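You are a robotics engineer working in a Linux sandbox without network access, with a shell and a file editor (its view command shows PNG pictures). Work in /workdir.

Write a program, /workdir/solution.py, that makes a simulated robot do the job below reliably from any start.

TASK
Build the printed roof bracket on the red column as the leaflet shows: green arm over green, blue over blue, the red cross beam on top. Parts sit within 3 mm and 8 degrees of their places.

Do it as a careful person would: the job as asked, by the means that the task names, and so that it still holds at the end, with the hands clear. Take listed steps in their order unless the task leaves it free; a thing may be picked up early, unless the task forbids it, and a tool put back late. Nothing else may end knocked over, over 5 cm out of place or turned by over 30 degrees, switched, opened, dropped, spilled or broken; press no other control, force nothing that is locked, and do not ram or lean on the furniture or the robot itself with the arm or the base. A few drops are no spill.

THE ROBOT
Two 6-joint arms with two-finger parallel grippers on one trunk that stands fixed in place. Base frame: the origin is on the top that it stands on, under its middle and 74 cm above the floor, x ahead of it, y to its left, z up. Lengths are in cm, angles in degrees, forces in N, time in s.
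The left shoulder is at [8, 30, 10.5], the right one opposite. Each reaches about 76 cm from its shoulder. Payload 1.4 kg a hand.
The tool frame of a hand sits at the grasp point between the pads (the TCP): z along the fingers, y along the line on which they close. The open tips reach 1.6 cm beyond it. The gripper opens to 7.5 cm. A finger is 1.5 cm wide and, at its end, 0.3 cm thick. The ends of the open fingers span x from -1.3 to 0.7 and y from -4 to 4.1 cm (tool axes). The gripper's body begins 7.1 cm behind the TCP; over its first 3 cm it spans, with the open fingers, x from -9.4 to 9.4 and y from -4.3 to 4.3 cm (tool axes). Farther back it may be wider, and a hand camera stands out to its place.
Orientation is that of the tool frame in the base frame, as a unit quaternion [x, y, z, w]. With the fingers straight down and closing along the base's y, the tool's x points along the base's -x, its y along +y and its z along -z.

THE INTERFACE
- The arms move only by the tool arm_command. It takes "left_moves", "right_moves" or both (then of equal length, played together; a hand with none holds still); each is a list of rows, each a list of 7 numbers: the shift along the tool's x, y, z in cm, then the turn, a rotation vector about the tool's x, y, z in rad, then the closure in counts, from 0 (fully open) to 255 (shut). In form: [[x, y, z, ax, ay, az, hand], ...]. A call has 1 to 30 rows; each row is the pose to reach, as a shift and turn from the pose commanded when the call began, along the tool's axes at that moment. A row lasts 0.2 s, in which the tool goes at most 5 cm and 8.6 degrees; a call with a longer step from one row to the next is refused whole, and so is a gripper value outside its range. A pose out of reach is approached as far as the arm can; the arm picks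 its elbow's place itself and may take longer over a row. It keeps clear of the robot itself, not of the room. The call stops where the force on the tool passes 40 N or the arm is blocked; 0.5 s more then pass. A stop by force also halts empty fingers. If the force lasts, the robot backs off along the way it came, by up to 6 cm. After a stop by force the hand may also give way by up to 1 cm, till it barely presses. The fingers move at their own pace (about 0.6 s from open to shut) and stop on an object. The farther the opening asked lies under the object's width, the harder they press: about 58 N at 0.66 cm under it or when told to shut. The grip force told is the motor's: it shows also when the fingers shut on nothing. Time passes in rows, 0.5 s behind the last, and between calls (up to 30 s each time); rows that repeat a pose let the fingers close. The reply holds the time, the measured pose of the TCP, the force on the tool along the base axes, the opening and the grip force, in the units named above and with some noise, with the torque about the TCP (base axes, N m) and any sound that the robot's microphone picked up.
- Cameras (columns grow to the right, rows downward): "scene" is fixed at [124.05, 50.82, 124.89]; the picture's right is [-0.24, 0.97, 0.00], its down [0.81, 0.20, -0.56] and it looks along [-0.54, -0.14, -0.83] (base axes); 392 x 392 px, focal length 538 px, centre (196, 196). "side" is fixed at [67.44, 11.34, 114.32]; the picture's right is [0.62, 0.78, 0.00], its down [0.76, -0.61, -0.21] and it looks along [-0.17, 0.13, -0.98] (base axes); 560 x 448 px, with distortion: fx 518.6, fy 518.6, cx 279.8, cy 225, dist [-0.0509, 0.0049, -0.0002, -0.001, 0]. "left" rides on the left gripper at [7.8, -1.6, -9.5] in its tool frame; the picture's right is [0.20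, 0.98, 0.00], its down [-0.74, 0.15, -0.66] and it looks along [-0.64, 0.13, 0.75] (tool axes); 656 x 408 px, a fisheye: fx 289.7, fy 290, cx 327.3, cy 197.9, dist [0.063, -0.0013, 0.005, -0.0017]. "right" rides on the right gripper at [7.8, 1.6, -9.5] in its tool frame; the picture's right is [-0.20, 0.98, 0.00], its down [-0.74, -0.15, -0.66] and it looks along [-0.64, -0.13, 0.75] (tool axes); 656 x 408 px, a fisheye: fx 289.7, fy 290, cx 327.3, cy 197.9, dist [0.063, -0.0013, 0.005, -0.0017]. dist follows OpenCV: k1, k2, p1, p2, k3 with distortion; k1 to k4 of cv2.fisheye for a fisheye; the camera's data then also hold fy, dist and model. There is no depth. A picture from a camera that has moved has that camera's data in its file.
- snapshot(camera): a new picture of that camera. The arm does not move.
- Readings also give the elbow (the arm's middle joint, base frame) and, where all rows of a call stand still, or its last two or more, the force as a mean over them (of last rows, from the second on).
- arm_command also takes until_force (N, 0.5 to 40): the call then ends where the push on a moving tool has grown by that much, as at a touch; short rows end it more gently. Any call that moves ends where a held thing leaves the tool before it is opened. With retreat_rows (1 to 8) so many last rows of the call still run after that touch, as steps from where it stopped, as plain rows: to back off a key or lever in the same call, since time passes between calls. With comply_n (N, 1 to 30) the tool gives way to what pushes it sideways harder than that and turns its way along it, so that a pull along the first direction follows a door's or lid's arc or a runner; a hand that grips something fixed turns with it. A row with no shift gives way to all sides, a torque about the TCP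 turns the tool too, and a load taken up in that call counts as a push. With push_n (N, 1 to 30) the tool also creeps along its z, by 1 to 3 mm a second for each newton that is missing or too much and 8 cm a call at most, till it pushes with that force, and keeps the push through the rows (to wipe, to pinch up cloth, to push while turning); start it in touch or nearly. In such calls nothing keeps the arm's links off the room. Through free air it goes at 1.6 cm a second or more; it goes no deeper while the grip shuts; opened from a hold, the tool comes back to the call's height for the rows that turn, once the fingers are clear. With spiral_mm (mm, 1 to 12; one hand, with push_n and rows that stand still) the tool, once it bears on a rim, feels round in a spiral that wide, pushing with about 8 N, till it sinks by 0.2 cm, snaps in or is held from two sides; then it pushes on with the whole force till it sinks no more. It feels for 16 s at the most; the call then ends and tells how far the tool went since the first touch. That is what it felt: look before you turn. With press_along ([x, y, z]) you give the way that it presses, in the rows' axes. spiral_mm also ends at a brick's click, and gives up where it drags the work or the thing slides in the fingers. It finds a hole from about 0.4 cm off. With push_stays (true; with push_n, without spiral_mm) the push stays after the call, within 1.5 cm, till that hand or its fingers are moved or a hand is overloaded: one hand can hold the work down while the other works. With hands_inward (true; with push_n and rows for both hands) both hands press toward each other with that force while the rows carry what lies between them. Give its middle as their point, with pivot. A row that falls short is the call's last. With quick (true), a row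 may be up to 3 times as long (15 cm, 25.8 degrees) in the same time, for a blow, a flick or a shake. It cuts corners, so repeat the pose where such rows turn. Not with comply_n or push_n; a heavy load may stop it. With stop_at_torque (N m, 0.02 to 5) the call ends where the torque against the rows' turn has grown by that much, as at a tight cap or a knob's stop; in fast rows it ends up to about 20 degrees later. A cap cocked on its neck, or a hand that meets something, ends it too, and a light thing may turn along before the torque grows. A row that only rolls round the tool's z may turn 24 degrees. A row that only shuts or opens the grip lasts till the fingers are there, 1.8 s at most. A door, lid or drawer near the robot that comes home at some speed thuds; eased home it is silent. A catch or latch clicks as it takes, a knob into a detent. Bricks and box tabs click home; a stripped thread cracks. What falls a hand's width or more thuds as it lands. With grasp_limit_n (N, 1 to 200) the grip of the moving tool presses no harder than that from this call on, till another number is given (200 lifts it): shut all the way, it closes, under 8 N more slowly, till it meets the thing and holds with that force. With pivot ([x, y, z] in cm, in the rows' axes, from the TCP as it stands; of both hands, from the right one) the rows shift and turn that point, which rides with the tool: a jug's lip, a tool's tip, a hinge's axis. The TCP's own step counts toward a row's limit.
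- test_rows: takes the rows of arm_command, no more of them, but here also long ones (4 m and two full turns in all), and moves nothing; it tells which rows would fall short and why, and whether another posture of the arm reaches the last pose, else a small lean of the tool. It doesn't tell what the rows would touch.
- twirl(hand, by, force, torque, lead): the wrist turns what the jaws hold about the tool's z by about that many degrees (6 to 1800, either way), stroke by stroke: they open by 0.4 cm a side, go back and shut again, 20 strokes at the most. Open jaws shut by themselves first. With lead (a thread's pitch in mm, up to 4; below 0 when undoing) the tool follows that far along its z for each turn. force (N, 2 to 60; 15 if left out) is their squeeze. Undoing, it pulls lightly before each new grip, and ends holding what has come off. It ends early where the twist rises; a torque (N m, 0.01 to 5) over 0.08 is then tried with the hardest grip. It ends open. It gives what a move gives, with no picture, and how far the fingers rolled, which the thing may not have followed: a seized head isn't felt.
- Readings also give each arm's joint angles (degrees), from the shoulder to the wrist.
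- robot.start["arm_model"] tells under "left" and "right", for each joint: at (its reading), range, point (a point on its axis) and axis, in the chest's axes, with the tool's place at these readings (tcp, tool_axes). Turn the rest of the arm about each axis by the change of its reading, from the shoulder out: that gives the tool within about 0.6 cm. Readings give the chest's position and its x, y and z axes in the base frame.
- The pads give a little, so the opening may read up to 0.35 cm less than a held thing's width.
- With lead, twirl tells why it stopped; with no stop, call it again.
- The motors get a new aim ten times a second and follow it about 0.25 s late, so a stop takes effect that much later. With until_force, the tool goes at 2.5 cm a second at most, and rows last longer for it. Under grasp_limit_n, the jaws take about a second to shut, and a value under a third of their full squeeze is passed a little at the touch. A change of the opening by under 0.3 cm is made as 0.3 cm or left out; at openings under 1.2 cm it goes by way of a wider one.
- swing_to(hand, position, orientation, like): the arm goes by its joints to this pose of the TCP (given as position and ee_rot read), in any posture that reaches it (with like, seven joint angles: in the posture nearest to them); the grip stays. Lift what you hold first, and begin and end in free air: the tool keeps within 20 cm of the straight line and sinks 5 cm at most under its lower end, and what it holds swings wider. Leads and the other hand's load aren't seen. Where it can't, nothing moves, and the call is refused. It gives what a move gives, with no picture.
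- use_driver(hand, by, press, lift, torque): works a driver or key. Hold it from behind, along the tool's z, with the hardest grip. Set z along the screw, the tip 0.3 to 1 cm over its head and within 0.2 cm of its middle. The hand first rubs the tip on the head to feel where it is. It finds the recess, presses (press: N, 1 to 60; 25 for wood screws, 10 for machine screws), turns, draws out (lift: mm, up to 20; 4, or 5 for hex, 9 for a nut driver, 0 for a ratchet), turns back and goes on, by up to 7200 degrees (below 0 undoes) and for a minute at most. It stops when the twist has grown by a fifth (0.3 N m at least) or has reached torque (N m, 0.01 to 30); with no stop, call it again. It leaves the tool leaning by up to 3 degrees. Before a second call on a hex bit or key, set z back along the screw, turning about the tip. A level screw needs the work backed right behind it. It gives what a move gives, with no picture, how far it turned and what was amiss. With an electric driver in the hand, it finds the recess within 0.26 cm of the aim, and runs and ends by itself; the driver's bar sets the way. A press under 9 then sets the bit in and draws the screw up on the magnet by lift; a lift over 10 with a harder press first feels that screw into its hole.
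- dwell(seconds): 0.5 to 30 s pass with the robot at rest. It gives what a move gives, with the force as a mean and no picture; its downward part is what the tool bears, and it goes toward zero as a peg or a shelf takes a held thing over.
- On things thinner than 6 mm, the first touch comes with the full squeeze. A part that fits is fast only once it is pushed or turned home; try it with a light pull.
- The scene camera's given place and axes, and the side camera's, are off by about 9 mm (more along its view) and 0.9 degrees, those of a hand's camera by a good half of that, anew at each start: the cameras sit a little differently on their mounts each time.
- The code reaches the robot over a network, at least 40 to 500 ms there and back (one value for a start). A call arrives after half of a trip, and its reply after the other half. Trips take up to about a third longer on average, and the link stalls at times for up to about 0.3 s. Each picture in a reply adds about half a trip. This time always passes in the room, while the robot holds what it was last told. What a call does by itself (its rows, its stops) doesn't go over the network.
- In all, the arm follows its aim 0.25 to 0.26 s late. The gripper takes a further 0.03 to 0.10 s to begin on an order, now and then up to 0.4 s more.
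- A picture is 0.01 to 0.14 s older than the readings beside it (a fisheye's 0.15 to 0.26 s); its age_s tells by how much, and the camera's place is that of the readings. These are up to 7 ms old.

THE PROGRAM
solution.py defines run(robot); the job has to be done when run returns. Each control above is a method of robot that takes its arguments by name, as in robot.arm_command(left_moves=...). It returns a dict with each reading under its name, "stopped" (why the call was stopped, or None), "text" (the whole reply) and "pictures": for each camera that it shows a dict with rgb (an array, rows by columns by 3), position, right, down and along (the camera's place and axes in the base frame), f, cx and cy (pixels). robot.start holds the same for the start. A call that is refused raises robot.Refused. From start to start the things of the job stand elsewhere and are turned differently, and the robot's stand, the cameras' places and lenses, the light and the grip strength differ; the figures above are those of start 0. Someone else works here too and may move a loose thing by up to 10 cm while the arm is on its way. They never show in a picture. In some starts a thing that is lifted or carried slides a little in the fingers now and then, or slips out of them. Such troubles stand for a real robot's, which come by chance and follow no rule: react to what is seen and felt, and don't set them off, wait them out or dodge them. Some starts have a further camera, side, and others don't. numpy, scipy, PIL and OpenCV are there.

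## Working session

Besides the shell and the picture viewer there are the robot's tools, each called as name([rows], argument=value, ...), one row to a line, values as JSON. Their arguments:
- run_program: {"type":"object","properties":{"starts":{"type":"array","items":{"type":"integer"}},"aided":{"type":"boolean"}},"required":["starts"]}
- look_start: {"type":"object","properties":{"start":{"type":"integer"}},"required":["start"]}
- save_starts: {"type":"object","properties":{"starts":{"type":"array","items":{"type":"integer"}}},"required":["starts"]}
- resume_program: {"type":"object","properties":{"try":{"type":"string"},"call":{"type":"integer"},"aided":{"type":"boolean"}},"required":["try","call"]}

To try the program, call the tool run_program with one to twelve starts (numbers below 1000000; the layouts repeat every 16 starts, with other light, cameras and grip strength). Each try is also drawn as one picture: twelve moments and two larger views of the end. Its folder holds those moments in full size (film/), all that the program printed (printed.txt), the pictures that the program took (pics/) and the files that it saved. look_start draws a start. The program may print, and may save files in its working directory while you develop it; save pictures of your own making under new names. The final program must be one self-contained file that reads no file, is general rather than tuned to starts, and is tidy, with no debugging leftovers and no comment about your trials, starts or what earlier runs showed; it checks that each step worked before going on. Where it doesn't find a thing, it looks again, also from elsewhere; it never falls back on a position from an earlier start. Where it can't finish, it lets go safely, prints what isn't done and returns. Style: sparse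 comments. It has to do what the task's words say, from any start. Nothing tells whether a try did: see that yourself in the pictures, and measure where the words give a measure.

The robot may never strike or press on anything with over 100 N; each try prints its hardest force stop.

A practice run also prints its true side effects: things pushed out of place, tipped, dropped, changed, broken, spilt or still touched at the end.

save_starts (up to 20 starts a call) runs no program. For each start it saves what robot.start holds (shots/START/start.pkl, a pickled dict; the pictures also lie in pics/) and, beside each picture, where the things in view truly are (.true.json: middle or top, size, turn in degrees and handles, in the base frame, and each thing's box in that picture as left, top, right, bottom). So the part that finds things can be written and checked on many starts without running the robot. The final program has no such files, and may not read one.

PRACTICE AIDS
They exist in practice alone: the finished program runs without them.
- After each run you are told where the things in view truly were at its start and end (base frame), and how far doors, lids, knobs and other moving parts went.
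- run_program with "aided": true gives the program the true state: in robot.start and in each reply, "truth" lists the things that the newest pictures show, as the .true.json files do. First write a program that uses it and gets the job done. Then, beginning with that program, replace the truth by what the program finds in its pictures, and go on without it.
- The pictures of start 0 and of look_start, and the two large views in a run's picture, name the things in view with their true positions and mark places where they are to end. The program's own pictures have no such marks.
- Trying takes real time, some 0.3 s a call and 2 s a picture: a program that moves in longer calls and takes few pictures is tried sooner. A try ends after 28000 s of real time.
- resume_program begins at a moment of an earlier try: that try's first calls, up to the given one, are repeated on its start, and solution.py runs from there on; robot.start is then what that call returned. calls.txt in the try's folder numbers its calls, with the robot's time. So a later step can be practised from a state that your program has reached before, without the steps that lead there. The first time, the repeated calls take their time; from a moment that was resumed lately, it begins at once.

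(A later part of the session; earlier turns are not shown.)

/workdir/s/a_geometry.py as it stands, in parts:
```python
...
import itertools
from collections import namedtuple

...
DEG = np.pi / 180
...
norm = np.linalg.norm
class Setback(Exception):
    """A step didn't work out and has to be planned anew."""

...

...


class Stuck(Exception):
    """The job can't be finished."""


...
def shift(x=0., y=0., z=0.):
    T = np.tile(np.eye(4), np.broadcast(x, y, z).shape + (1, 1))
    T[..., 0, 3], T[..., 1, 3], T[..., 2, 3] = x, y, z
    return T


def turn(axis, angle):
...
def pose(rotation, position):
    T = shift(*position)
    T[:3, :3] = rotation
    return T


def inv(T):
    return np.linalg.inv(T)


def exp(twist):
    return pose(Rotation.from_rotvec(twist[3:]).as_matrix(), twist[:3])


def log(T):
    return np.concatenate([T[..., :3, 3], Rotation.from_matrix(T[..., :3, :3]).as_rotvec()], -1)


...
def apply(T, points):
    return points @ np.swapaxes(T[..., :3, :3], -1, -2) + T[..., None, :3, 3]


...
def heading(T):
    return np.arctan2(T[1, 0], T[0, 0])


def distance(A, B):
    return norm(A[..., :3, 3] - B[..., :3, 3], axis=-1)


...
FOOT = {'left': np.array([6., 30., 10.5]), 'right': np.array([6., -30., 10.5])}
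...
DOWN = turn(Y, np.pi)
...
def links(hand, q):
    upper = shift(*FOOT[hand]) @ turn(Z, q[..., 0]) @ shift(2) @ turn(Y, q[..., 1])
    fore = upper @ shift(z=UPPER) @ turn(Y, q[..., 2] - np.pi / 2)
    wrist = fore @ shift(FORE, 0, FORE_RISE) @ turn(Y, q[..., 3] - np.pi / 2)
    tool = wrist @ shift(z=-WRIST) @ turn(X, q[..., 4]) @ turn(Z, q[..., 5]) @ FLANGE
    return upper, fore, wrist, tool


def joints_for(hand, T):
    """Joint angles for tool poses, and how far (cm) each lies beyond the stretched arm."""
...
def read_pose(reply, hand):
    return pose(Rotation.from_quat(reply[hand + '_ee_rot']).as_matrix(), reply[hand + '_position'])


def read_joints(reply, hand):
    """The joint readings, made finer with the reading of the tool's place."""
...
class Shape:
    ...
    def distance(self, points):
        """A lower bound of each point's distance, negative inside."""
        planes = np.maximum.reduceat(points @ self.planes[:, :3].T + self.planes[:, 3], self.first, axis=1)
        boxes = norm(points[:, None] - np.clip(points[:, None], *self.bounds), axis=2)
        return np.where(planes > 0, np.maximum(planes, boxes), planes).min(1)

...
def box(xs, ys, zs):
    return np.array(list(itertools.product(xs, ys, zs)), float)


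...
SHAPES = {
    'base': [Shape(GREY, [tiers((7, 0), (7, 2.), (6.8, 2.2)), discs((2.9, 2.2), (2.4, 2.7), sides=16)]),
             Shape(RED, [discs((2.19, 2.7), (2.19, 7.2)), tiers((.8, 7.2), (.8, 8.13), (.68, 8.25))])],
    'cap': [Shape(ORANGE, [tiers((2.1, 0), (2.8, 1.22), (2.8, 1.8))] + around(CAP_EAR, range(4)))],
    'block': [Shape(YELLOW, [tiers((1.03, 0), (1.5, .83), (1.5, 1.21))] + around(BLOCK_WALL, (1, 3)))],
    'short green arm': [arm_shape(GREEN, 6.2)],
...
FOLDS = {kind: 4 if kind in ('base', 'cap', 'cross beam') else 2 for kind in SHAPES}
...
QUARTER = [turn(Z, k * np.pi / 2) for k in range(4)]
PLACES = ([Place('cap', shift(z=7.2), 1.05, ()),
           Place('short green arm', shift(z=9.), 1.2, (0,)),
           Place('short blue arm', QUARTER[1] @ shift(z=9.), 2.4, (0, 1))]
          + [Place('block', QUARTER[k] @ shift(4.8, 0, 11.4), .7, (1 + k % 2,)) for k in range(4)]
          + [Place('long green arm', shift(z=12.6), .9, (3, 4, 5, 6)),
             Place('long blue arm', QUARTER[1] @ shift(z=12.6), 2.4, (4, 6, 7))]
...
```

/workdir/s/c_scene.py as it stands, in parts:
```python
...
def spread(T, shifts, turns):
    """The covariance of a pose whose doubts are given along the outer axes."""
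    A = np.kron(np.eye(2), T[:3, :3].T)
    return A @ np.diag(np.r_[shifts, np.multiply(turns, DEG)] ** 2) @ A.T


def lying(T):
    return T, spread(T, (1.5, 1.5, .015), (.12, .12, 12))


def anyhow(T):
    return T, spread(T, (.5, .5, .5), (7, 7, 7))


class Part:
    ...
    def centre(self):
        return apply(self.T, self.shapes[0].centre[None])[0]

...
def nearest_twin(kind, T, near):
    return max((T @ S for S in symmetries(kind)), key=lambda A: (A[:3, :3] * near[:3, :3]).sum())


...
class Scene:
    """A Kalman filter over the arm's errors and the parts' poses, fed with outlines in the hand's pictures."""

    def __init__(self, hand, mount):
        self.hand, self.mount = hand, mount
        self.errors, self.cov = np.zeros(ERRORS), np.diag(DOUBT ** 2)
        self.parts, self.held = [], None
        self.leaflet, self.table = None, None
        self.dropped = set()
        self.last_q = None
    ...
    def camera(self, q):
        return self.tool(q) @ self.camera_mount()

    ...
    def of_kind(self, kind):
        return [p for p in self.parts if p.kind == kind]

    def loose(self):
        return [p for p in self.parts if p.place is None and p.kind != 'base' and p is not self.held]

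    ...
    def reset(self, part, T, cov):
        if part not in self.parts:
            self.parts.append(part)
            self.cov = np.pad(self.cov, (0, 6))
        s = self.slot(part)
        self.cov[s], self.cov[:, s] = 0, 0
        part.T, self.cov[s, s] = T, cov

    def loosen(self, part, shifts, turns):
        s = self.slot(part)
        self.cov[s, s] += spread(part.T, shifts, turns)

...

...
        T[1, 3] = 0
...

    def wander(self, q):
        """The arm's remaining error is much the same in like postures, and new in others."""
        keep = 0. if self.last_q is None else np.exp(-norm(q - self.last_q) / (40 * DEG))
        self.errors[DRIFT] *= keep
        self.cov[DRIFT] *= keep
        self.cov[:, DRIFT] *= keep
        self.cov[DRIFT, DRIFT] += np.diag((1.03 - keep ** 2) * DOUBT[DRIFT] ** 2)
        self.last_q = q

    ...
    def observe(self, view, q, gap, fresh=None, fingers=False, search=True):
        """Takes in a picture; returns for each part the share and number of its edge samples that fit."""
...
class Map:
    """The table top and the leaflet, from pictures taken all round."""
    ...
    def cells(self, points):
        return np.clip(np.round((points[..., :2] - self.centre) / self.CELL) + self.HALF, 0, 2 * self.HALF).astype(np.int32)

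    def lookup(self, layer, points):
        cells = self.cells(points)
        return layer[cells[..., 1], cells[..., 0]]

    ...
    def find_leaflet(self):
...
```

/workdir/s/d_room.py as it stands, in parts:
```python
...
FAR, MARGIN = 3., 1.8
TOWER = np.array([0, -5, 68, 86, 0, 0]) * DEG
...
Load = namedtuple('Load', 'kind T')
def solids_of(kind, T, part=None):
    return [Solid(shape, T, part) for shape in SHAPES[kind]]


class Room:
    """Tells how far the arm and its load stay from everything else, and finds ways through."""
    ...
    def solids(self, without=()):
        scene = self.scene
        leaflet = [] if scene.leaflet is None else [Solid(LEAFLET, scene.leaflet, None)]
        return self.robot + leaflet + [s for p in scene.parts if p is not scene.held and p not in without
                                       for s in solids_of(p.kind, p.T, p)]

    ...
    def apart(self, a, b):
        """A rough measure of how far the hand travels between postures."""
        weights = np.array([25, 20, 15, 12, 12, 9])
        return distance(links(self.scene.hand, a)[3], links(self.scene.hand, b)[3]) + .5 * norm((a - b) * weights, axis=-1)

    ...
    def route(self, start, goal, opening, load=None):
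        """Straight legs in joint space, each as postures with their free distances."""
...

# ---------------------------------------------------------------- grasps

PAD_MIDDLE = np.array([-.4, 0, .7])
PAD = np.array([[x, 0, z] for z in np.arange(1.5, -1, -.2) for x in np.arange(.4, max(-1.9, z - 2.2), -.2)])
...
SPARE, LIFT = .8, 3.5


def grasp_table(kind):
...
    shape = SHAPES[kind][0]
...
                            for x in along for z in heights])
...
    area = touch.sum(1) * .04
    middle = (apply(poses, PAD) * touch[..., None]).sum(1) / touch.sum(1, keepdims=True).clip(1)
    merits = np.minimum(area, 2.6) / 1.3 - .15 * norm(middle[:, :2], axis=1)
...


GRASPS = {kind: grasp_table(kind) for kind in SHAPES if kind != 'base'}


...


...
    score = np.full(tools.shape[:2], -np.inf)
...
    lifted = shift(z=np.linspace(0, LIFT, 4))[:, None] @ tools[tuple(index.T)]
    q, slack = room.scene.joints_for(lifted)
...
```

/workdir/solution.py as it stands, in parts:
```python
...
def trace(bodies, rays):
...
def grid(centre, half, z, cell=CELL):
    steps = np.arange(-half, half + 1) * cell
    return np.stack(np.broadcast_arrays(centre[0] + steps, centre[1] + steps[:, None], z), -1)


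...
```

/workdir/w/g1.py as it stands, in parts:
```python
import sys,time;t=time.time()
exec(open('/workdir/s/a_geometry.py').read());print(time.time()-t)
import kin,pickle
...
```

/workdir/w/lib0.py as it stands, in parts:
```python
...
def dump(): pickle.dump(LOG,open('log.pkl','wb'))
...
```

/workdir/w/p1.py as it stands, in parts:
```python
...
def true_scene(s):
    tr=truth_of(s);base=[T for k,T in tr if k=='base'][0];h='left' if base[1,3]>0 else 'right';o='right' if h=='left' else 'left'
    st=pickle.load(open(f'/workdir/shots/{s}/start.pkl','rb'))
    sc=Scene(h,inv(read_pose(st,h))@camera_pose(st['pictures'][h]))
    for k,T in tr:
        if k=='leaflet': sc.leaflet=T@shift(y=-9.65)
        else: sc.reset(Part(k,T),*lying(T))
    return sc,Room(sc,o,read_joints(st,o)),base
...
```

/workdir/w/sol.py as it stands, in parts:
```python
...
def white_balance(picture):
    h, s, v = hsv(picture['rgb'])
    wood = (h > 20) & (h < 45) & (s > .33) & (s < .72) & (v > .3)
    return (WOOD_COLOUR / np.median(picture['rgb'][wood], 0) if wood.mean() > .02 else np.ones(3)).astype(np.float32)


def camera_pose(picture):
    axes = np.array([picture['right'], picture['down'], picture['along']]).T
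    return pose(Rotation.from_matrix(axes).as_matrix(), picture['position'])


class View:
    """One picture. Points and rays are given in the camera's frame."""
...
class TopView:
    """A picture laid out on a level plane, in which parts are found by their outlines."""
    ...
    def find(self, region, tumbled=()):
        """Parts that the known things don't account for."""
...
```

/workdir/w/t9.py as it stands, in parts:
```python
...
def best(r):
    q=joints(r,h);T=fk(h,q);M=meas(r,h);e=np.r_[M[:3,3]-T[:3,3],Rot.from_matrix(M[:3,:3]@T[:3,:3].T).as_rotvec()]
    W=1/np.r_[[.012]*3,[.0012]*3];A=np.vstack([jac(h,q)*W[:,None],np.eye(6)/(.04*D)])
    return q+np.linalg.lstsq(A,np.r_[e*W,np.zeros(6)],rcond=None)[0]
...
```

```bash
cd /workdir && df -h . | tail -1 && ls runs/011_start0 runs/011_start0/pics | head -30 && python - <<'EOF'
s=open('s/d_room.py').read()
a=s.index("# ---------------------------------------------------------------- grasps")
s=s[:a]+'''# ---------------------------------------------------------------- grasps

PAD_MIDDLE = np.array([-.4, 0, .7])
PAD = np.array([[x, 0, z] for z in np.arange(1.5, -1, -.2) for x in np.arange(.4, max(-1.9, z - 2.2), -.2)])
WIDTH = {kind: 1.74 if kind == 'cross beam' else 2 * shapes[0].high[1] for kind, shapes in SHAPES.items()}
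SPARE, LIFT = .8, 3.5


def grasp_table(kind):
    """Tool poses in the part's frame, and how well each holds it."""
    shape = SHAPES[kind][0]
    half = int(shape.high[0])
    along = {'block': [0], 'cap': [-1.6, 0, 1.6]}.get(kind, np.arange(1 - half, half, 1 if half < 7 else 1.5))
    heights = {'block': (1.15, 1.4, 1.65), 'cap': (1.7, 2.1)}.get(kind, (1.25, 1.55, 1.85))
    pitches = turn(Y, np.arange(0, 360, 7.5) * DEG) @ DOWN @ shift(*-PAD_MIDDLE)
    poses = np.concatenate([side @ shift(x, 0, z) @ pitches for side in QUARTER[:2 if kind == 'block' else 1]
                            for x in along for z in heights])
    pads = apply(poses, PAD + (0, WIDTH[kind] / 2 - .05, 0))
    touch = shape.distance(pads.reshape(-1, 3)).reshape(len(poses), -1) < 0
    area = touch.sum(1) * .04
    middle = (apply(poses, PAD) * touch[..., None]).sum(1) / touch.sum(1, keepdims=True).clip(1)
    merits = np.minimum(area, 2.6) / 1.3 - .15 * norm(middle[:, :2], axis=1)
    return poses[area > .6], merits[area > .6]


GRASPS = {kind: grasp_table(kind) for kind in SHAPES if kind != 'base'}


def twins(kind):
    return np.array(QUARTER[::4 // FOLDS[kind]])


def rate(room, kind, T, grasps, solids, ease=0.):
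    """How well each grasp suits the part at this pose (-inf: not at all), and the turn of the part that suits best."""
    tools = T @ twins(kind)[:, None] @ grasps
    score = np.full(tools.shape[:2], -np.inf)
    index = np.argwhere(tools[..., 2, 2] < -.4)
    lifted = shift(z=np.linspace(0, LIFT, 4))[:, None] @ tools[tuple(index.T)]
    q, slack = room.scene.joints_for(lifted)
    slack = slack.min(0) / DEG
    alive, free = np.flatnonzero(slack > 2 - 10 * ease), np.full(len(index), FAR)
    for postures in q:
        if len(alive):
            gaps = room.gaps(postures[alive], WIDTH[kind] + SPARE, solids + solids_of(kind, T)) + ease
            free[alive] = np.minimum(free[alive], np.delete(gaps, (-3, -1), 1).min(1))
            alive = alive[(gaps.min(1) > .2) & (gaps[:, -3] > .3) & (gaps[:, -1] > .28)]
    lean = np.arcsin(-lifted[0, alive, 2, 0]) / (45 * DEG)
    score[tuple(index[alive].T)] = (np.minimum(free[alive], 1.2) + np.minimum(slack[alive] / 8, 1)
                                    - .6 * (lean - .1) ** 2 - 2.2)
    return score.max(0), twins(kind)[score.argmax(0)]
'''
open('s/d_room.py','w').write(s)

s=open('s/c_scene.py').read()
s=s.replace('''    def wander(self, q):''','''    def take(self, part, q):
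        """The fingers centre the part and square it up."""
        T = inv(self.tool(q)) @ part.T
        axis = T[:3, np.abs(T[1, :3]).argmax()]
        T = exp(np.r_[0, 0, 0, np.cross(axis * np.sign(axis[1]), (0, 1, 0))]) @ T
        T[1, 3] = 0
        self.reset(part, T, spread(T, (.1, .03, .1), (.6, 1.5, .6)))
        self.held, part.place = part, None

    def wander(self, q):''')
open('s/c_scene.py','w').write(s)
EOF
cat > s/e_arm.py <<'EOF'
# ---------------------------------------------------------------- moving

class Arm:
    """Moves one arm so that its readings follow given postures."""

    def __init__(self, robot, hand):
        self.robot, self.hand, self.closure = robot, hand, 0
        self.read(robot.start)
        self.lose_track()

    def read(self, reply):
        self.reply, self.q, self.gap = reply, read_joints(reply, self.hand), reply[self.hand + '_finger_gap']

    def lose_track(self):
        self.aim, self.wanted, self.in_step = self.q, self.q, False

    def get_in_step(self):
        """Rows count from the commanded pose, which only an absolute move makes known again."""
        T = links(self.hand, self.aim)[3]
        try:
            self.read(self.robot.swing_to(hand=self.hand, position=T[:3, 3].tolist(),
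                                          orientation=Rotation.from_matrix(T[:3, :3]).as_quat().tolist(),
                                          like=list(self.reply[self.hand + '_joint angles'])))
            self.in_step = True
        except self.robot.Refused:
            pass

    def play(self, aims, **options):
        for first in range(0, len(aims), 30):
            chunk = np.array(aims[first:first + 30])
            rows = log(inv(links(self.hand, self.aim)[3]) @ links(self.hand, chunk)[3]).tolist()
            self.read(self.robot.arm_command(**{self.hand + '_moves': [row + [self.closure] for row in rows]}, **options))
            self.aim = chunk[-1]
            short = [key for key in self.reply if 'out of reach' in key]
            if self.reply['stopped'] or short:
                self.lose_track()
                raise Setback(self.reply['stopped'] or short[0])

    def paced(self, postures, pace):
        """The path in rows of `pace` cm, shorter ones near its ends."""
        tools = links(self.hand, postures)[3]
        steps = log(inv(tools[:-1]) @ tools[1:])
        lengths = np.maximum(norm(steps[:, :3], axis=1), 27 * norm(steps[:, 3:], axis=1))
        rows = np.r_[0, np.cumsum(lengths / pace + 1e-9)]
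        count = int(np.ceil(rows[-1])) + 2
        speed = np.minimum(np.minimum(np.arange(count) + 1, count - np.arange(count)), 2.5)
        at = np.cumsum(speed) / speed.sum() * rows[-1]
        return np.stack([np.interp(at, rows, joint) for joint in postures.T], 1)

    def travel(self, legs):
        aims = np.vstack([self.paced(q, np.clip(1.1 * np.minimum(free[1:], free[:-1]), .7, 3.2)) for q, free in legs])
        aims += np.linspace(1, 0, len(aims))[:, None] * (self.aim - legs[0][0][0])
        self.wanted = legs[-1][0][-1]
        self.play(list(aims) + [aims[-1]])

    def glide(self, postures, pace, gain=0.):
        """Goes along, making up for `gain` times the error that the last move left."""
        offset = self.aim - self.wanted + gain * (self.wanted - self.q)
        aims = self.paced(postures, pace) + offset
        self.wanted = postures[-1]
        self.play(aims)

    def nudge(self, goal):
        self.wanted = goal
        self.play([self.aim + np.clip(.8 * (goal - self.q), -3 * DEG, 3 * DEG)] * 2)

    def open(self, gap):
        self.closure = int(np.clip(255 * (1 - gap / 7.5), 0, 255))
        self.play([self.aim])

    def shut(self):
        self.closure = 255
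        self.play([self.aim], grasp_limit_n=40)

    def snapshot(self):
        return self.robot.snapshot(camera=self.hand)['pictures'][self.hand]
EOF
cat > s/f_hand.py <<'EOF'
# ---------------------------------------------------------------- looking, picking and putting

SURVEY = [(0, 0), (-30, 0), (-55, -90), (-20, -90), (20, -90), (55, -90), (30, 0), (55, 90), (20, 90), (-20, 90), (-55, 90)]


def working_hand(robot):
    picture = robot.start['pictures']['scene']
    top = TopView(View(picture, white_balance(picture)), camera_pose(picture), [], (35, 0), 80)
    found = top.find(lambda p: min(norm(p[:2] - foot[:2]) for foot in FOOT.values()) < 82 and p[0] > -8)
    if not found:
        raise Stuck('no parts are to be seen')
    return 'left' if np.median([T[1, 3] for _, T in found]) > 0 else 'right'


def tower(swivel, roll):
    return TOWER + np.array([swivel, 0, 0, 0, 0, roll]) * DEG


class Handler:
    def __init__(self, robot):
        hand, start = working_hand(robot), robot.start
        idle = 'right' if hand == 'left' else 'left'
        self.arm = Arm(robot, hand)
        self.scene = Scene(hand, inv(read_pose(start, hand)) @ camera_pose(start['pictures'][hand]))
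        self.room = Room(self.scene, idle, read_joints(start, idle))
        self.gain, self.view, self.seen = None, None, {}

    def look(self, **options):
        picture = self.arm.snapshot()
        if self.gain is None:
            self.gain = white_balance(picture)
        self.view = View(picture, self.gain)
        self.seen = self.scene.observe(self.view, self.arm.q, self.arm.gap, **options)

    def shows(self, part):
        fitting, count = self.seen.get(part, (0, 0))
        return fitting > .5 and count >= 15

    def tool(self):
        return self.scene.tool(self.arm.q)

    def go(self, q):
        arm, held = self.arm, self.scene.held
        if not arm.in_step:
            arm.get_in_step()
        arm.travel(self.room.route(arm.q, q, arm.gap, held and Load(held.kind, held.T)))

    def glide(self, T, pace=.8, gain=0.):
        """Takes the tool straight to the pose."""
        start = self.scene.tool(self.arm.wanted)
        twist = log(inv(start) @ T)
        q, slack = self.scene.joints_for(np.array([start @ exp(twist * s) for s in np.linspace(0, 1, 9)]))
        if slack[1:].min() < -1.5 * DEG:
            raise Setback('out of reach')
        self.arm.glide(q, pace, gain)

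    def home_in(self, T, frame, span, tolerance, tries=6):
        """Corrects the tool until what lies within `span` of the frame is where it should be."""
        for attempt in range(tries + 1):
            error = log(self.tool() @ inv(T))[3:], (self.tool() @ inv(T) @ frame - frame)[:3, 3]
            aside = norm(error[1][:2]) + span * abs(error[0][2])
            if attempt == tries or (aside < tolerance and abs(error[1][2]) + span * norm(error[0][:2]) < 4 * tolerance):
                return aside
            self.arm.nudge(self.scene.joints_for(T)[0])

    def headroom(self, T, opening, part, load=None):
        """How high the tool can rise straight from this pose."""
        lifts = np.arange(LIFT, 6.6, .5)
        q, slack = self.scene.joints_for(shift(z=lifts) @ T)
        free = self.room.gaps(q, opening, self.room.solids([part]), load).min(1)
        clear = np.cumprod((slack > 1.5 * DEG) & (free > min(free[0], 1.5) - .05))
        return lifts[max(0, clear.sum() - 1)]

    def survey(self):
        arm, scene, views = self.arm, self.scene, []
        first = arm.q, arm.gap

        def swing(q):
            arm.travel([(np.linspace(arm.q, q, 40), np.full(40, FAR))])

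        swing(tower(arm.q[0] / DEG, 0))
        arm.get_in_step()
        for i, posture in enumerate(SURVEY):
            arm.closure = 190 if i == 1 else 0
            swing(tower(*posture))
            self.look(fingers=i < 3)
            views.append((self.view, arm.q))
        scene.observe(View(arm.robot.start['pictures'][arm.hand], self.gain), *first)
        scene.table = Map(scene, views)
        leaflet, score = scene.table.find_leaflet()
        if score > 35:
            scene.leaflet = leaflet @ shift(y=-.4)

    def viewpoints(self, target, distances):
        """Postures, well clear of everything, from which the hand's camera looks at the target."""
        random, scene = self.room.random, self.scene
        angles = random.uniform((-180, -10, -15), (180, 50, 15), (400, 3)) * DEG
        tools = turn(Z, angles[:, 0]) @ turn(Y, -angles[:, 1]) @ turn(X, angles[:, 2]) @ DOWN
        cameras = tools @ scene.mount
        eyes = target - cameras[:, :3, 2] * random.uniform(*distances, (400, 1))
        q, slack = scene.joints_for(shift(*(eyes - cameras[:, :3, 3]).T) @ shift(z=0.) @ tools)
        q = q[(slack > 3 * DEG) & (cameras[:, 2, 2] < -.35)]
        held = scene.held
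        return q[self.room.gaps(q, self.arm.gap, self.room.solids(), held and Load(held.kind, held.T)).min(1) > FAR - .3]

    def inspect(self, target, count, distances=(22, 30), done=lambda: False):
        """Looks at a point from sides that differ as much as they can."""
        postures, used = self.viewpoints(target, distances), [self.arm.q]
        for _ in range(count if len(postures) else 0):
            eyes = self.scene.camera(postures)
            novelty = distance(eyes[:, None], self.scene.camera(np.array(used))).min(1)
            used.append(postures[(np.minimum(novelty, 22) - .08 * self.room.apart(postures, self.arm.q)).argmax()])
            self.go(used[-1])
            self.look()
            if done():
                return

    def pick(self, part, grasp):
        arm, scene, kind, planned = self.arm, self.scene, part.kind, part.T
        q = scene.joints_for(shift(z=np.array([0, 1.2, 2.4])) @ planned @ grasp)[0]
        spare = next((s for s in (1.8, 1.5, 1.2) if self.room.gaps(q, WIDTH[kind] + s, self.room.solids([part]))[:, :-1].min()
                      > s / 2.5), SPARE)
        lift = self.headroom(planned @ grasp, WIDTH[kind] + spare, part)
        self.go(scene.joints_for(shift(z=lift) @ planned @ grasp)[0])
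        arm.open(WIDTH[kind] + spare)
        self.look(fingers=True)
        if not self.shows(part):
            raise Lost(part)
        moved = log(inv(planned) @ part.T)
        if norm(moved[:3]) > 1.5 or norm(moved[3:]) > 12 * DEG \
                or rate(self.room, kind, part.T, grasp[None], self.room.solids([part]), ease=.12)[0][0] == -np.inf:
            raise Setback(f'the {kind} lies otherwise than thought')
        self.glide(shift(z=3) @ part.T @ grasp)
        self.home_in(shift(z=3) @ part.T @ grasp, shift(z=3) @ part.T @ grasp, 2, .1, 3)
        self.glide(shift(z=1.5) @ part.T @ grasp, .5)
        self.glide(shift(z=.4) @ part.T @ grasp, .5, gain=1)
        self.look(search=False)
        self.glide(part.T @ grasp, .5, gain=1)
        if self.home_in(part.T @ grasp, part.T @ grasp, 2, .06, 3) > .4 or distance(self.tool(), part.T @ grasp) > .5:
            raise Setback(f'the fingers did not get round the {kind}')
        q = arm.q
        arm.shut()
        if abs(arm.gap - WIDTH[kind] + .1) > .35:
            arm.open(WIDTH[kind] + spare)
            scene.reset(part, *anyhow(part.T))
            raise Setback(f'the {kind} was not gripped')
        start = part.T
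        scene.take(part, q)
        self.glide(shift(z=lift) @ start @ grasp)

    def watch_load(self):
        """Looks, and takes note if the part has slid in the fingers."""
        part = self.scene.held
        self.scene.loosen(part, (.04, .01, .04), (.2, .5, .2))
        self.look(search=False)
        if not self.shows(part):
            raise Setback(f'the {part.kind} does not show in the fingers as it should')

    def put(self, goal, depth, exact):
        """Sets the held part down at goal(), into which it sinks by `depth`."""
        arm, scene, part = self.arm, self.scene, self.scene.held
        kind, span = part.kind, max(4, .7 * part.shapes[0].high[0])

        def choose():
            score, twin = rate(self.room, kind, goal(), inv(part.T)[None], self.room.solids(), ease=.15)
            if score[0] == -np.inf:
                raise Setback(f'the {kind} cannot be put down as it is held')
            return twin[0]

        def tool(lift):
            return shift(z=lift) @ goal() @ twin @ inv(part.T)

        twin = choose()
        lift = self.headroom(tool(0), WIDTH[kind] + SPARE, part, Load(kind, part.T))
        self.go(scene.joints_for(tool(lift))[0])
        self.watch_load()
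        if not np.allclose(choose(), twin) and scene.joints_for(tool(np.array([0, LIFT])))[1].min() < 0:
            raise Setback(f'the {kind} has slid')
        self.glide(tool(min(lift, depth + 1.3)))
        self.glide(tool(depth + .8), .4, gain=1)
        self.glide(tool(depth + .4), .4, gain=1)
        if exact:
            self.watch_load()
            self.home_in(tool(depth + .3), shift(z=depth + .3) @ goal(), span, .04, 8)
        self.glide(tool(.12), .3)
        for _ in range(3):
            high = (self.tool() @ part.T)[2, 3] - goal()[2, 3]
            if high < .12:
                break
            self.glide(shift(z=-min(.25, high - .04)) @ scene.tool(arm.wanted), .3)
        if exact:
            self.loosen_built()
            self.watch_load()
            if (self.tool() @ part.T)[2, 3] - goal()[2, 3] > .3:
                self.glide(tool(min(lift, depth + 1.3)))
                raise Setback(f'the {kind} did not go in')
        arm.open(WIDTH[kind] + 1.2)
        scene.held, T = None, self.tool() @ part.T
        scene.reset(part, shift(z=goal()[2, 3] - T[2, 3]) @ T, spread(T, (.2, .2, .2), (2, 2, 2)))
        self.glide(shift(z=lift) @ scene.tool(arm.wanted))

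    def loosen_built(self):
        for part in self.scene.parts:
            if part.place is not None or part.kind == 'base':
                self.scene.loosen(part, *(((.01, .01, 0), (0, 0, .1)) if part.place is None else ((.03, .03, .02), (.3, .3, .3))))
EOF
python - <<'EOF'
s=open('/workdir/s/a_geometry.py').read()
s=s.replace('''class Stuck(Exception):''','''class Lost(Setback):
    """A part doesn't show where it was."""

    def __init__(self, part):
        super().__init__(f'the {part.kind} does not show where it was')
        self.part = part


class Stuck(Exception):''')
open('/workdir/s/a_geometry.py','w').write(s)
EOF
```

```text
/dev/vda        252G  2.0G   80G   3% /
runs/011_start0:
calls.txt
film
film.png
log.pkl
pics
printed.txt
solution.py

runs/011_start0/pics:
000_left.json
000_left.png
000_right.json
000_right.png
000_scene.json
000_scene.png
000_side.json
000_side.png
005_left.json
005_left.png
007_left.json
007_left.png
010_left.json
010_left.png
012_left.json
012_left.png
015_left.json
015_left.png
017_left.json
017_left.png
```

```bash
cd /workdir && cat > s/g_job.py <<'EOF'
# ---------------------------------------------------------------- the job

NEVER = -np.inf


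class Builder(Handler):
    def __init__(self, robot):
        super().__init__(robot)
        self.handled = Counter()

    def built(self):
        return {p.place: p for p in self.scene.parts if p.place is not None}

    def nominal(self, i):
        return self.scene.of_kind('base')[0].T @ PLACES[i].pose

    def goal(self, i):
        """The place as its supports truly sit, drawn toward the leaflet's measure by what play there is."""
        nominal, built, before, after = self.nominal(i), self.built(), [], []
        for s in PLACES[i].supports:
            kind, planned = PLACES[s].kind, inv(nominal) @ self.nominal(s)
            anchors = apply(planned, np.array([[0, 0, 1.5]])) if kind == 'block' else box((-2, 2), (-2, 2), [0])
            before.append(anchors)
            after.append(apply(nearest_twin(kind, inv(nominal) @ built[s].T, planned) @ inv(planned), anchors))
        if not before:
            return nominal
        a, b = np.vstack(before), np.vstack(after)
        arms, offset = a - a.mean(0), (b - a).mean(0)
        yaw = np.cross(arms, b - a)[:, 2].sum() / (arms[:, :2] ** 2).sum()
        offset[:2] -= np.clip(offset[:2], -.025, .025)
        return nominal @ shift(*offset) @ turn(Z, yaw - np.clip(yaw, -.4 * DEG, .4 * DEG))

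    def standing(self, i):
        """The solids that may stand by the time this place is filled."""
        height = PLACES[i].pose[2, 3]
        return [s for j, p in enumerate(PLACES) if j < i or (j > i and p.kind == 'block' and p.pose[2, 3] == height)
                for s in solids_of(p.kind, self.nominal(j))]

    def next_place(self):
        """The farthest open place of the leaflet's next step."""
        todo = [i for i in range(len(PLACES)) if i not in self.built()]
        step = [i for i in todo if PLACES[i].kind == PLACES[todo[0]].kind and i < todo[0] + 4
                and PLACES[i].pose[2, 3] == PLACES[todo[0]].pose[2, 3]]
        return max(step, key=lambda i: norm(self.nominal(i)[:2, 3] - FOOT[self.arm.hand][:2]), default=None)

    def picks(self, part, solids=None):
        solids = self.room.solids([part]) if solids is None else solids
        score, twin = rate(self.room, part.kind, part.T, GRASPS[part.kind][0], solids)
        return score, twin @ GRASPS[part.kind][0]

    def needs(self, part):
        """What will be in the way when the part's turn comes at the latest, and how each grasp will suit its place."""
        last = {p.kind: i for i, p in enumerate(PLACES)}
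        i, (poses, merits) = last[part.kind], GRASPS[part.kind]
        gone = [p for p in self.scene.parts if p.kind != 'base' and (last[p.kind] <= i or p.place is not None)]
        solids = self.room.solids(gone) + self.standing(i)
        places = [j for j in range(i - 3, i + 1) if part.kind == 'block'] or [i]
        wanted = np.max([rate(self.room, part.kind, self.nominal(j), poses, self.room.solids(gone) + self.standing(j))[0]
                         for j in places], 0)
        return solids, wanted + merits

    def spots(self, part, rest):
        """Free poses on the table, the most spacious first."""
        table, random, scene = self.scene.table, self.room.random, self.scene
        free = np.ones(table.room.shape, np.uint8)
        for solid in self.room.solids([part]):
            for piece in solid.shape.pieces:
                cv2.fillConvexPoly(free, cv2.convexHull(table.cells(apply(solid.T, piece))), 0)
        free = np.minimum(cv2.distanceTransform(free, cv2.DIST_L2, 5) * table.CELL, table.room - 1.5)
        azimuth, radius, yaw = random.uniform((-1.7, 20, 0), (1.7, 62, 2 * np.pi), (6000, 3)).T
        x, y = FOOT[scene.hand][:2, None] + radius * np.array([np.cos(azimuth), np.sin(azimuth)])
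        T = shift(x, y) @ turn(Z, yaw) @ rest
        space = table.lookup(free, apply(T, part.shapes[0].points[::12])).min(1)
        usable = (space > 1.2) & (x > 10)
        if scene.leaflet is not None:
            usable &= (inv(scene.leaflet) @ T)[:, 1, 3] < 0
        here = self.tool() if part is scene.held else part.T
        worth = (.25 * np.minimum(space, 5) - .012 * distance(T, here))[usable]
        order = np.argsort(-worth - random.uniform(0, .5, len(worth)))[:80]
        return zip(T[usable][order], worth[order])

    def restage(self, part):
        """Sets the part down where it can be taken for its place; False if there is no way to."""
        kind, (poses, merits), room = part.kind, GRASPS[part.kind], self.room
        if part is self.scene.held:
            holds, tools, ease = np.zeros(1), inv(part.T)[None], .15
        else:
            (holds, tools), ease = self.picks(part), 0
            holds = holds + merits
        if holds.max() == NEVER:
            return False
        first = np.argsort(-holds)[:min(150, np.sum(holds > NEVER))]
        later, wanted = self.needs(part)
        second = np.argsort(-wanted)[:min(150, np.sum(wanted > NEVER))]
        now, options = room.solids([part]), []
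        for T, worth in self.spots(part, np.eye(4)):
            down = rate(room, kind, T, tools[first], now, ease)[0] + holds[first]
            if down.max() > NEVER:
                up = rate(room, kind, T, poses[second], later + now)[0] + wanted[second]
                options.append((worth + down.max() + max(-9, up.max(initial=NEVER)), T, tools[first[down.argmax()]]))
                if sum(option[0] > -5 for option in options) >= 10:
                    break
        if not options:
            return False
        _, T, grasp = max(options, key=lambda option: option[0])
        self.handled[part] += 1
        if part is not self.scene.held:
            self.pick(part, grasp)
        self.put(lambda: T, 0, exact=False)
        self.scene.reset(part, *lying(shift(*part.T[:2, 3]) @ turn(Z, heading(part.T))))
        self.look()
        return True

    def improve(self, part):
        return self.handled[part] < 6 and (self.restage(part) or self.drag(part))

    def drag(self, part):
        return False

    def fill(self, i):
        scene, kind = self.scene, PLACES[i].kind
        poses, merits = GRASPS[kind]
        if not scene.held:
            wanted = rate(self.room, kind, self.goal(i), poses, self.room.solids())[0] + merits
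            options = []
            for part in scene.loose():
                if part.kind == kind:
                    score, tools = self.picks(part)
                    options.append(((score + wanted).max(), part, tools[(score + wanted).argmax()]))
            options.sort(key=lambda option: -option[0])
            score, part, grasp = options[0]
            if score == NEVER or (score < wanted.max() - 1.8 and not self.handled[part]):
                if any(self.improve(option[1]) for option in options):
                    return
                if score == NEVER:
                    raise Stuck(f'no {kind} can be brought to its place')
            self.pick(part, grasp)
        part = scene.held
        self.put(lambda: self.goal(i), PLACES[i].depth, exact=True)
        part.place = i
        self.loosen_built()
        self.look(search=False)
        scene.reset(part, nearest_twin(kind, part.T, self.nominal(i)), spread(part.T, (.04, .04, .04), (.5, .5, .5)))

    def provide(self):
        """Moves, while there is room for the hand, a part that the bracket would put out of reach."""
        for part in self.scene.loose():
            if self.picks(part, self.needs(part)[0])[0].max() == NEVER and self.improve(part):
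                return True
        return False

    def build(self):
        scene = self.scene
        self.survey()
        self.inspect(scene.of_kind('base')[0].centre(), 3)
        setbacks = 0
        while self.next_place() is not None:
            try:
                if scene.held or not self.provide():
                    self.fill(self.next_place())
            except Setback as setback:
                print(setback)
                setbacks += 1
                if setbacks > 3:
                    raise
        self.go(tower(self.arm.q[0] / DEG, 0))


def run(robot):
    Builder(robot).build()
EOF
sed -i 's/from collections import namedtuple/from collections import Counter, namedtuple/' s/a_geometry.py
cat > s/z_dev.py <<'EOF'


# ---------------------------------------------------------------- DEV
import pickle, time, traceback
np.set_printoptions(precision=2, suppress=True, linewidth=190)
_LOG, _TXT, _T = [], open('dev.txt', 'w'), [0.]
def dev(*a):
    print('%4d %6.1f' % (len(_LOG), _T[0]), *a, file=_TXT, flush=True)
class _Rec:
    def __init__(s, robot):
        s.r, s.start, s.Refused = robot, robot.start, robot.Refused
    def __getattr__(s, name):
        def call(**kw):
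            try:
                r = getattr(s.r, name)(**kw)
            except s.r.Refused as e:
                _LOG.append((name, kw, e.args)); dev('REFUSED', name, e); raise
            _T[0] = r.get('time_s', _T[0])
            k = dict(r)
            if k.get('pictures'):
                k['pictures'] = {c: {**p, 'rgb': cv2.imencode('.png', p['rgb'])[1]} for c, p in k['pictures'].items()}
            _LOG.append((name, kw, k))
            if r.get('stopped') or r.get('sound') or r.get('sounds'): dev('STOPPED', r.get('stopped'), r.get('sound'), r.get('sounds'))
            return r
        return call
def _wrap(cls, name, before=None, after=None):
    f = getattr(cls, name)
    def g(self, *a, **k):
        if before: before(self, *a, **k)
        r = f(self, *a, **k)
        if after: after(self, r, *a, **k)
        return r
    setattr(cls, name, g)
def _mm(e): return '[%s]' % ' '.join('%.1f' % x for x in e / np.array([.1, .1, .1, DEG, DEG, DEG]))
def _short(k): return ''.join(w[0] for w in k.split()[:2]).upper()
_STATES = []
def _looked(s, r, **k):
    sc = s.scene
    _STATES.append((len(_LOG), s.arm.q, s.arm.gap, sc.errors.copy(), [(p.kind, p.T, p.place, p is sc.held) for p in sc.parts]))
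    odd = ['%s%s:%.2f/%d' % (_short(p.kind), '' if p.place is None else p.place, *v) for p, v in s.seen.items() if v[1] >= 15 and v[0] < .7]
    h = sc.held
    dev('  look n=%d' % len(sc.parts), 'held %.2f/%d %s' % (*s.seen[h], _mm(log(h.T @ inv(getattr(s, '_held0', h.T))))) if h else '', *odd)
def _fault(s, p):
    n = s.nominal(p.place)
    return _mm(log(inv(n) @ nearest_twin(p.kind, p.T, n)))
def _filled(s, r, i):
    if i in s.built():
        p = s.built()[i]
        dev('PLACED', i, p.kind, _fault(s, p), 'goal', _mm(log(inv(s.nominal(i)) @ s.goal(i))), s.seen.get(p))
def _picked(s, r, part, grasp):
    s._held0 = part.T; dev('  gap', s.arm.gap)
_wrap(Handler, 'look', after=_looked)
_wrap(Handler, 'pick', lambda s, p, g: dev('PICK', p.kind, p.T[:3, 3], 'grasp', g[:3, 3], 'lean %.0f' % (np.arcsin(-(p.T @ g)[2, 0]) / DEG), s.scene.joints_for(p.T @ g)[0] // DEG), _picked)
_wrap(Handler, 'put', lambda s, goal, *a, **k: dev('PUT', goal()[:3, 3]))
_wrap(Handler, 'glide', after=lambda s, r, T, *a, **k: dev('    glide', _mm(np.r_[(s.tool() - T)[:3, 3], log(s.tool() @ inv(T))[3:]])))
_wrap(Handler, 'home_in', after=lambda s, r, T, *a: dev('    home %.2f' % (10 * r), _mm(np.r_[(s.tool() - T)[:3, 3], log(s.tool() @ inv(T))[3:]])))
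_wrap(Arm, 'travel', after=lambda s, r, legs: dev('    travel', len(legs), 'free %.1f' % min(f.min() for q, f in legs), (s.q - s.wanted) / DEG))
_wrap(Builder, 'fill', after=_filled)
_wrap(Builder, '__init__', after=lambda s, r, robot: globals().update(_B=s))
_wrap(Setback, '__init__', lambda s, *a: dev('SETBACK', *a))
_run = run
def run(robot):
    t = time.process_time(), time.time()
    try:
        _run(_Rec(robot))
    except BaseException:
        dev(traceback.format_exc()); print(traceback.format_exc()[-400:])
    finally:
        print('calls', len(_LOG), 'looks', len(_STATES), 'sim %.0f cpu %.0f real %.0f' % (_T[0], time.process_time() - t[0], time.time() - t[1]))
        pickle.dump((robot.start, _LOG, _STATES, _B.scene.leaflet, _B.arm.hand), open('log.pkl', 'wb'))
        if _B.scene.of_kind('base'):
            for i, p in sorted(_B.built().items()): dev('END', i, p.kind, _fault(_B, p))
EOF
cat > s/build.sh <<'EOF'
#!/bin/bash
# build.sh [final] : concatenates the modules into solution.py (with the dev hooks unless "final")
cd /workdir
python - "$@" <<'PY'
import glob,sys
src='\n\n\n'.join(open(f).read().rstrip('\n') for f in sorted(glob.glob('s/[a-y]_*.py')))+'\n'
for extra in sys.argv[1:]:
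    if extra!='final': src+='\n\n'+open(extra).read()
if 'final' not in sys.argv: src+=open('s/z_dev.py').read()
compile(src,'solution.py','exec');open('solution.py','w').write(src);print(src.count('\n'),'lines')
PY
EOF
chmod +x s/build.sh && s/build.sh && cat > w/fake.py <<'EOF'
# kinematic stand-in (no pictures): checks planning and job logic on the true layouts
from p1 import *
class Fake:
    class Refused(Exception): pass
    def __init__(s,st): s.start=st;s.n=0;s.rows=0
def make(s):
    sc,room,base=true_scene(s);st=pickle.load(open(f'/workdir/shots/{s}/start.pkl','rb'))
    b=Builder.__new__(Builder);b.scene,b.room,b.handled,b.seen=sc,room,Counter(),{};b.gain=None
    class A(Arm):
        def play(a,aims,**k):
            a.robot.n+=1;a.robot.rows+=len(aims)
            T=links(a.hand,np.vstack([a.aim,aims]))[3];d=log(inv(T[:-1])@T[1:])
            assert norm(d[:,:3],axis=1).max()<4.9 and norm(d[:,3:],axis=1).max()<8.5*DEG,d
            a.aim=a.q=np.array(aims[-1]);a.gap=7.5*(1-a.closure/255) if a.closure<255 else a.width
        def get_in_step(a): a.in_step=True
    b.arm=A(Fake(st),sc.hand);b.arm.width=0;b.arm.q=b.arm.aim=b.arm.wanted=tower(0,0)
    m=Map.__new__(Map);m.centre=FOOT[sc.hand][:2]+(15,0);P=grid(m.centre,m.HALF,0,m.CELL)
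    sg=1 if sc.hand=='left' else -1;n=np.array([1,-sg,0])/2**.5
    edge=max(apply(p.T,p.shapes[0].corners).dot(n).max() for p in sc.parts)+3
    m.room=np.clip(edge-2-P@n,0,None);sc.table=m
    b.survey=lambda:None
    def look(**k): b.seen={p:(1,99) for p in sc.parts}
    b.look=look;pick=b.pick
    def pk(p,g): b.arm.width=WIDTH[p.kind]-.1;b.trace.append(sol_short(p.kind));pick(p,g)
    b.pick=pk;b.trace=[]
    return b
def sol_short(k): return ''.join(w[0] for w in k.split()[:2]).upper()
if __name__=='__main__':
  for s in map(int,sys.argv[1:]):
    t=time.time();b=make(s)
    try: b.build()
    except (Stuck,Setback) as e: print('STUCK',e)
    print(s,' '.join(b.trace),'calls',b.arm.robot.n,'rows',b.arm.robot.rows,'t%.0f'%(time.time()-t),flush=True)
EOF
cd w && python fake.py 6 11 10 0
```

```text
1619 lines
6 C SG SB B B B B LG LB B B B B CB CB calls 235 rows 1579 t23
11 C SG SB B B B B LG LB B B B B B CB calls 235 rows 1658 t31
10 C SG SB B B B B LG LB B B B B B CB calls 235 rows 1603 t21
STUCK no block can be brought to its place
0 B C SG SB B B B B LG LB B B B calls 201 rows 1374 t26
```

run_program(starts=[6,11], aided=true)

```text
start 6: the program ran to its end; ended at 59 s after 30 calls; force stops 0; side effects: none; picture: runs/012_start6/film.png
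truly, at the start (base frame, cm): column base middle [44.9, 39.4, 4.1], turned 23.0 degrees; cap block middle [18.8, -0.9, 1.5], turned 164.0 degrees; short green arm middle [33.1, 17.9, 1.6], turned 36.0 degrees; short blue arm middle [34.0, 10.4, 1.6], turned -142.0 degrees; bearing block middle [43.9, 12.4, 1.1], turned 46.0 degrees; bearing block middle [62.3, 22.1, 1.1], turned 17.0 degrees; bearing block middle [51.0, 19.9, 1.1], turned -152.0 degrees; bearing block middle [33.6, 31.6, 1.1], turned 60.0 degrees; long green arm middle [16.4, 24.0, 1.6], turned -145.0 degrees; long blue arm middle [26.8, 19.2, 1.6], turned 40.0 degrees; bearing block middle [63.4, 31.6, 1.1], turned 39.0 degrees; bearing block middle [64.0, 41.0, 1.1], turned 103.0 degrees; bearing block middle [70.9, 34.2, 1.1], turned 105.0 degrees; bearing block middle [54.5, 29.1, 1.1], turned 177.0 degrees; cross beam middle [71.9, 61.2, 1.0], turned 27.0 degrees; leaflet middle [26.5, 60.6, 13.3], turned 51.0 degrees
truly, at the end (base frame, cm): column base middle [51.4, 44.4, 4.1], turned 19.0 degrees; cap block middle [18.8, -0.9, 1.5], turned 164.0 degrees; short green arm middle [33.1, 17.9, 1.6], turned 36.0 degrees; short blue arm middle [34.0, 10.4, 1.6], turned -142.0 degrees; bearing block middle [43.9, 12.4, 1.1], turned 46.0 degrees; bearing block middle [62.3, 22.1, 1.1], turned 17.0 degrees; bearing block middle [51.0, 19.9, 1.1], turned -152.0 degrees; bearing block middle [33.6, 31.6, 1.1], turned 60.0 degrees; long green arm middle [16.4, 24.0, 1.6], turned -145.0 degrees; long blue arm middle [26.8, 19.2, 1.6], turned 40.0 degrees; bearing block middle [63.4, 31.6, 1.1], turned 39.0 degrees; bearing block middle [64.0, 41.0, 1.1], turned 103.0 degrees; bearing block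 middle [70.9, 34.2, 1.1], turned 105.0 degrees; bearing block middle [54.5, 29.1, 1.1], turned 177.0 degrees; cross beam middle [71.9, 61.2, 1.0], turned 27.0 degrees; leaflet middle [26.5, 60.6, 13.3], turned 51.0 degrees
efault=None)
  File "solution.py", line 1421, in <lambda>
    return max(step, key=lambda i: norm(self.nominal(i)[:2, 3] - FOOT[self.arm.hand][:2]), default=None)
                                        ~~~~~~~~~~~~^^^
  File "solution.py", line 1392, in nominal
    return self.scene.of_kind('base')[0].T @ PLACES[i].pose
           ~~~~~~~~~~~~~~~~~~~~~~~~~~^^^
IndexError: list index out of range

calls 30 looks 14 sim 59 cpu 11 real 55

start 11: the program ran to its end; ended at 831 s after 463 calls; force stops 0; side effects: none; picture: runs/012_start11/film.png
truly, at the start (base frame, cm): column base middle [35.7, -30.5, 4.1], turned -38.0 degrees; cap block middle [15.6, -32.1, 1.5], turned 138.0 degrees; short green arm middle [42.7, -18.8, 1.6], turned -64.0 degrees; short blue arm middle [2.5, -17.8, 1.6], turned -141.0 degrees; bearing block middle [12.0, -15.4, 1.1], turned -142.0 degrees; bearing block middle [21.3, -40.6, 1.1], turned -120.0 degrees; bearing block middle [28.4, -39.5, 1.1], turned -43.0 degrees; bearing block middle [19.3, -20.0, 1.1], turned -79.0 degrees; long green arm middle [29.4, -5.7, 1.6], turned -41.0 degrees; long blue arm middle [22.6, -15.6, 1.6], turned -45.0 degrees; bearing block middle [30.7, -54.0, 1.1], turned 103.0 degrees; bearing block middle [42.6, -62.7, 1.1], turned 135.0 degrees; bearing block middle [25.2, -44.3, 1.1], turned 28.0 degrees; bearing block middle [47.1, -70.5, 1.1], turned -174.0 degrees; cross beam middle [51.6, -45.3, 1.0], turned 0.0 degrees; leaflet middle [49.0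, -3.8, 13.3], turned -46.0 degrees
truly, at the end (base frame, cm): column base middle [35.7, -30.5, 4.1], turned -38.0 degrees; cap block middle [35.7, -30.5, 8.7], turned 53.0 degrees; short green arm middle [35.7, -30.4, 10.6], turned -127.0 degrees; short blue arm middle [35.7, -30.5, 10.6], turned 142.0 degrees; bearing block middle [32.7, -34.2, 12.5], turned 53.0 degrees; bearing block middle [28.8, -25.0, 16.0], turned 142.0 degrees; bearing block middle [38.6, -26.6, 12.5], turned 53.0 degrees; bearing block middle [39.5, -33.4, 12.5], turned 142.0 degrees; long green arm middle [35.7, -30.4, 14.1], turned 52.0 degrees; long blue arm middle [35.7, -30.4, 14.1], turned 142.0 degrees; bearing block middle [31.9, -27.5, 12.5], turned 142.0 degrees; bearing block middle [42.7, -35.8, 16.0], turned 142.0 degrees; bearing block middle [41.1, -23.4, 16.0], turned 52.0 degrees; bearing block middle [30.3, -37.4, 16.0], turned -128.0 degrees; cross beam middle [35.7, -30.4, 17.2], turned 52.0 degrees; leaflet middle [49.0, -3.8, 13.3], turned -46.0 degrees
the cap did not go in
the block was not gripped
the block does not show where it was
calls 463 looks 108 sim 830 cpu 64 real 833
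```

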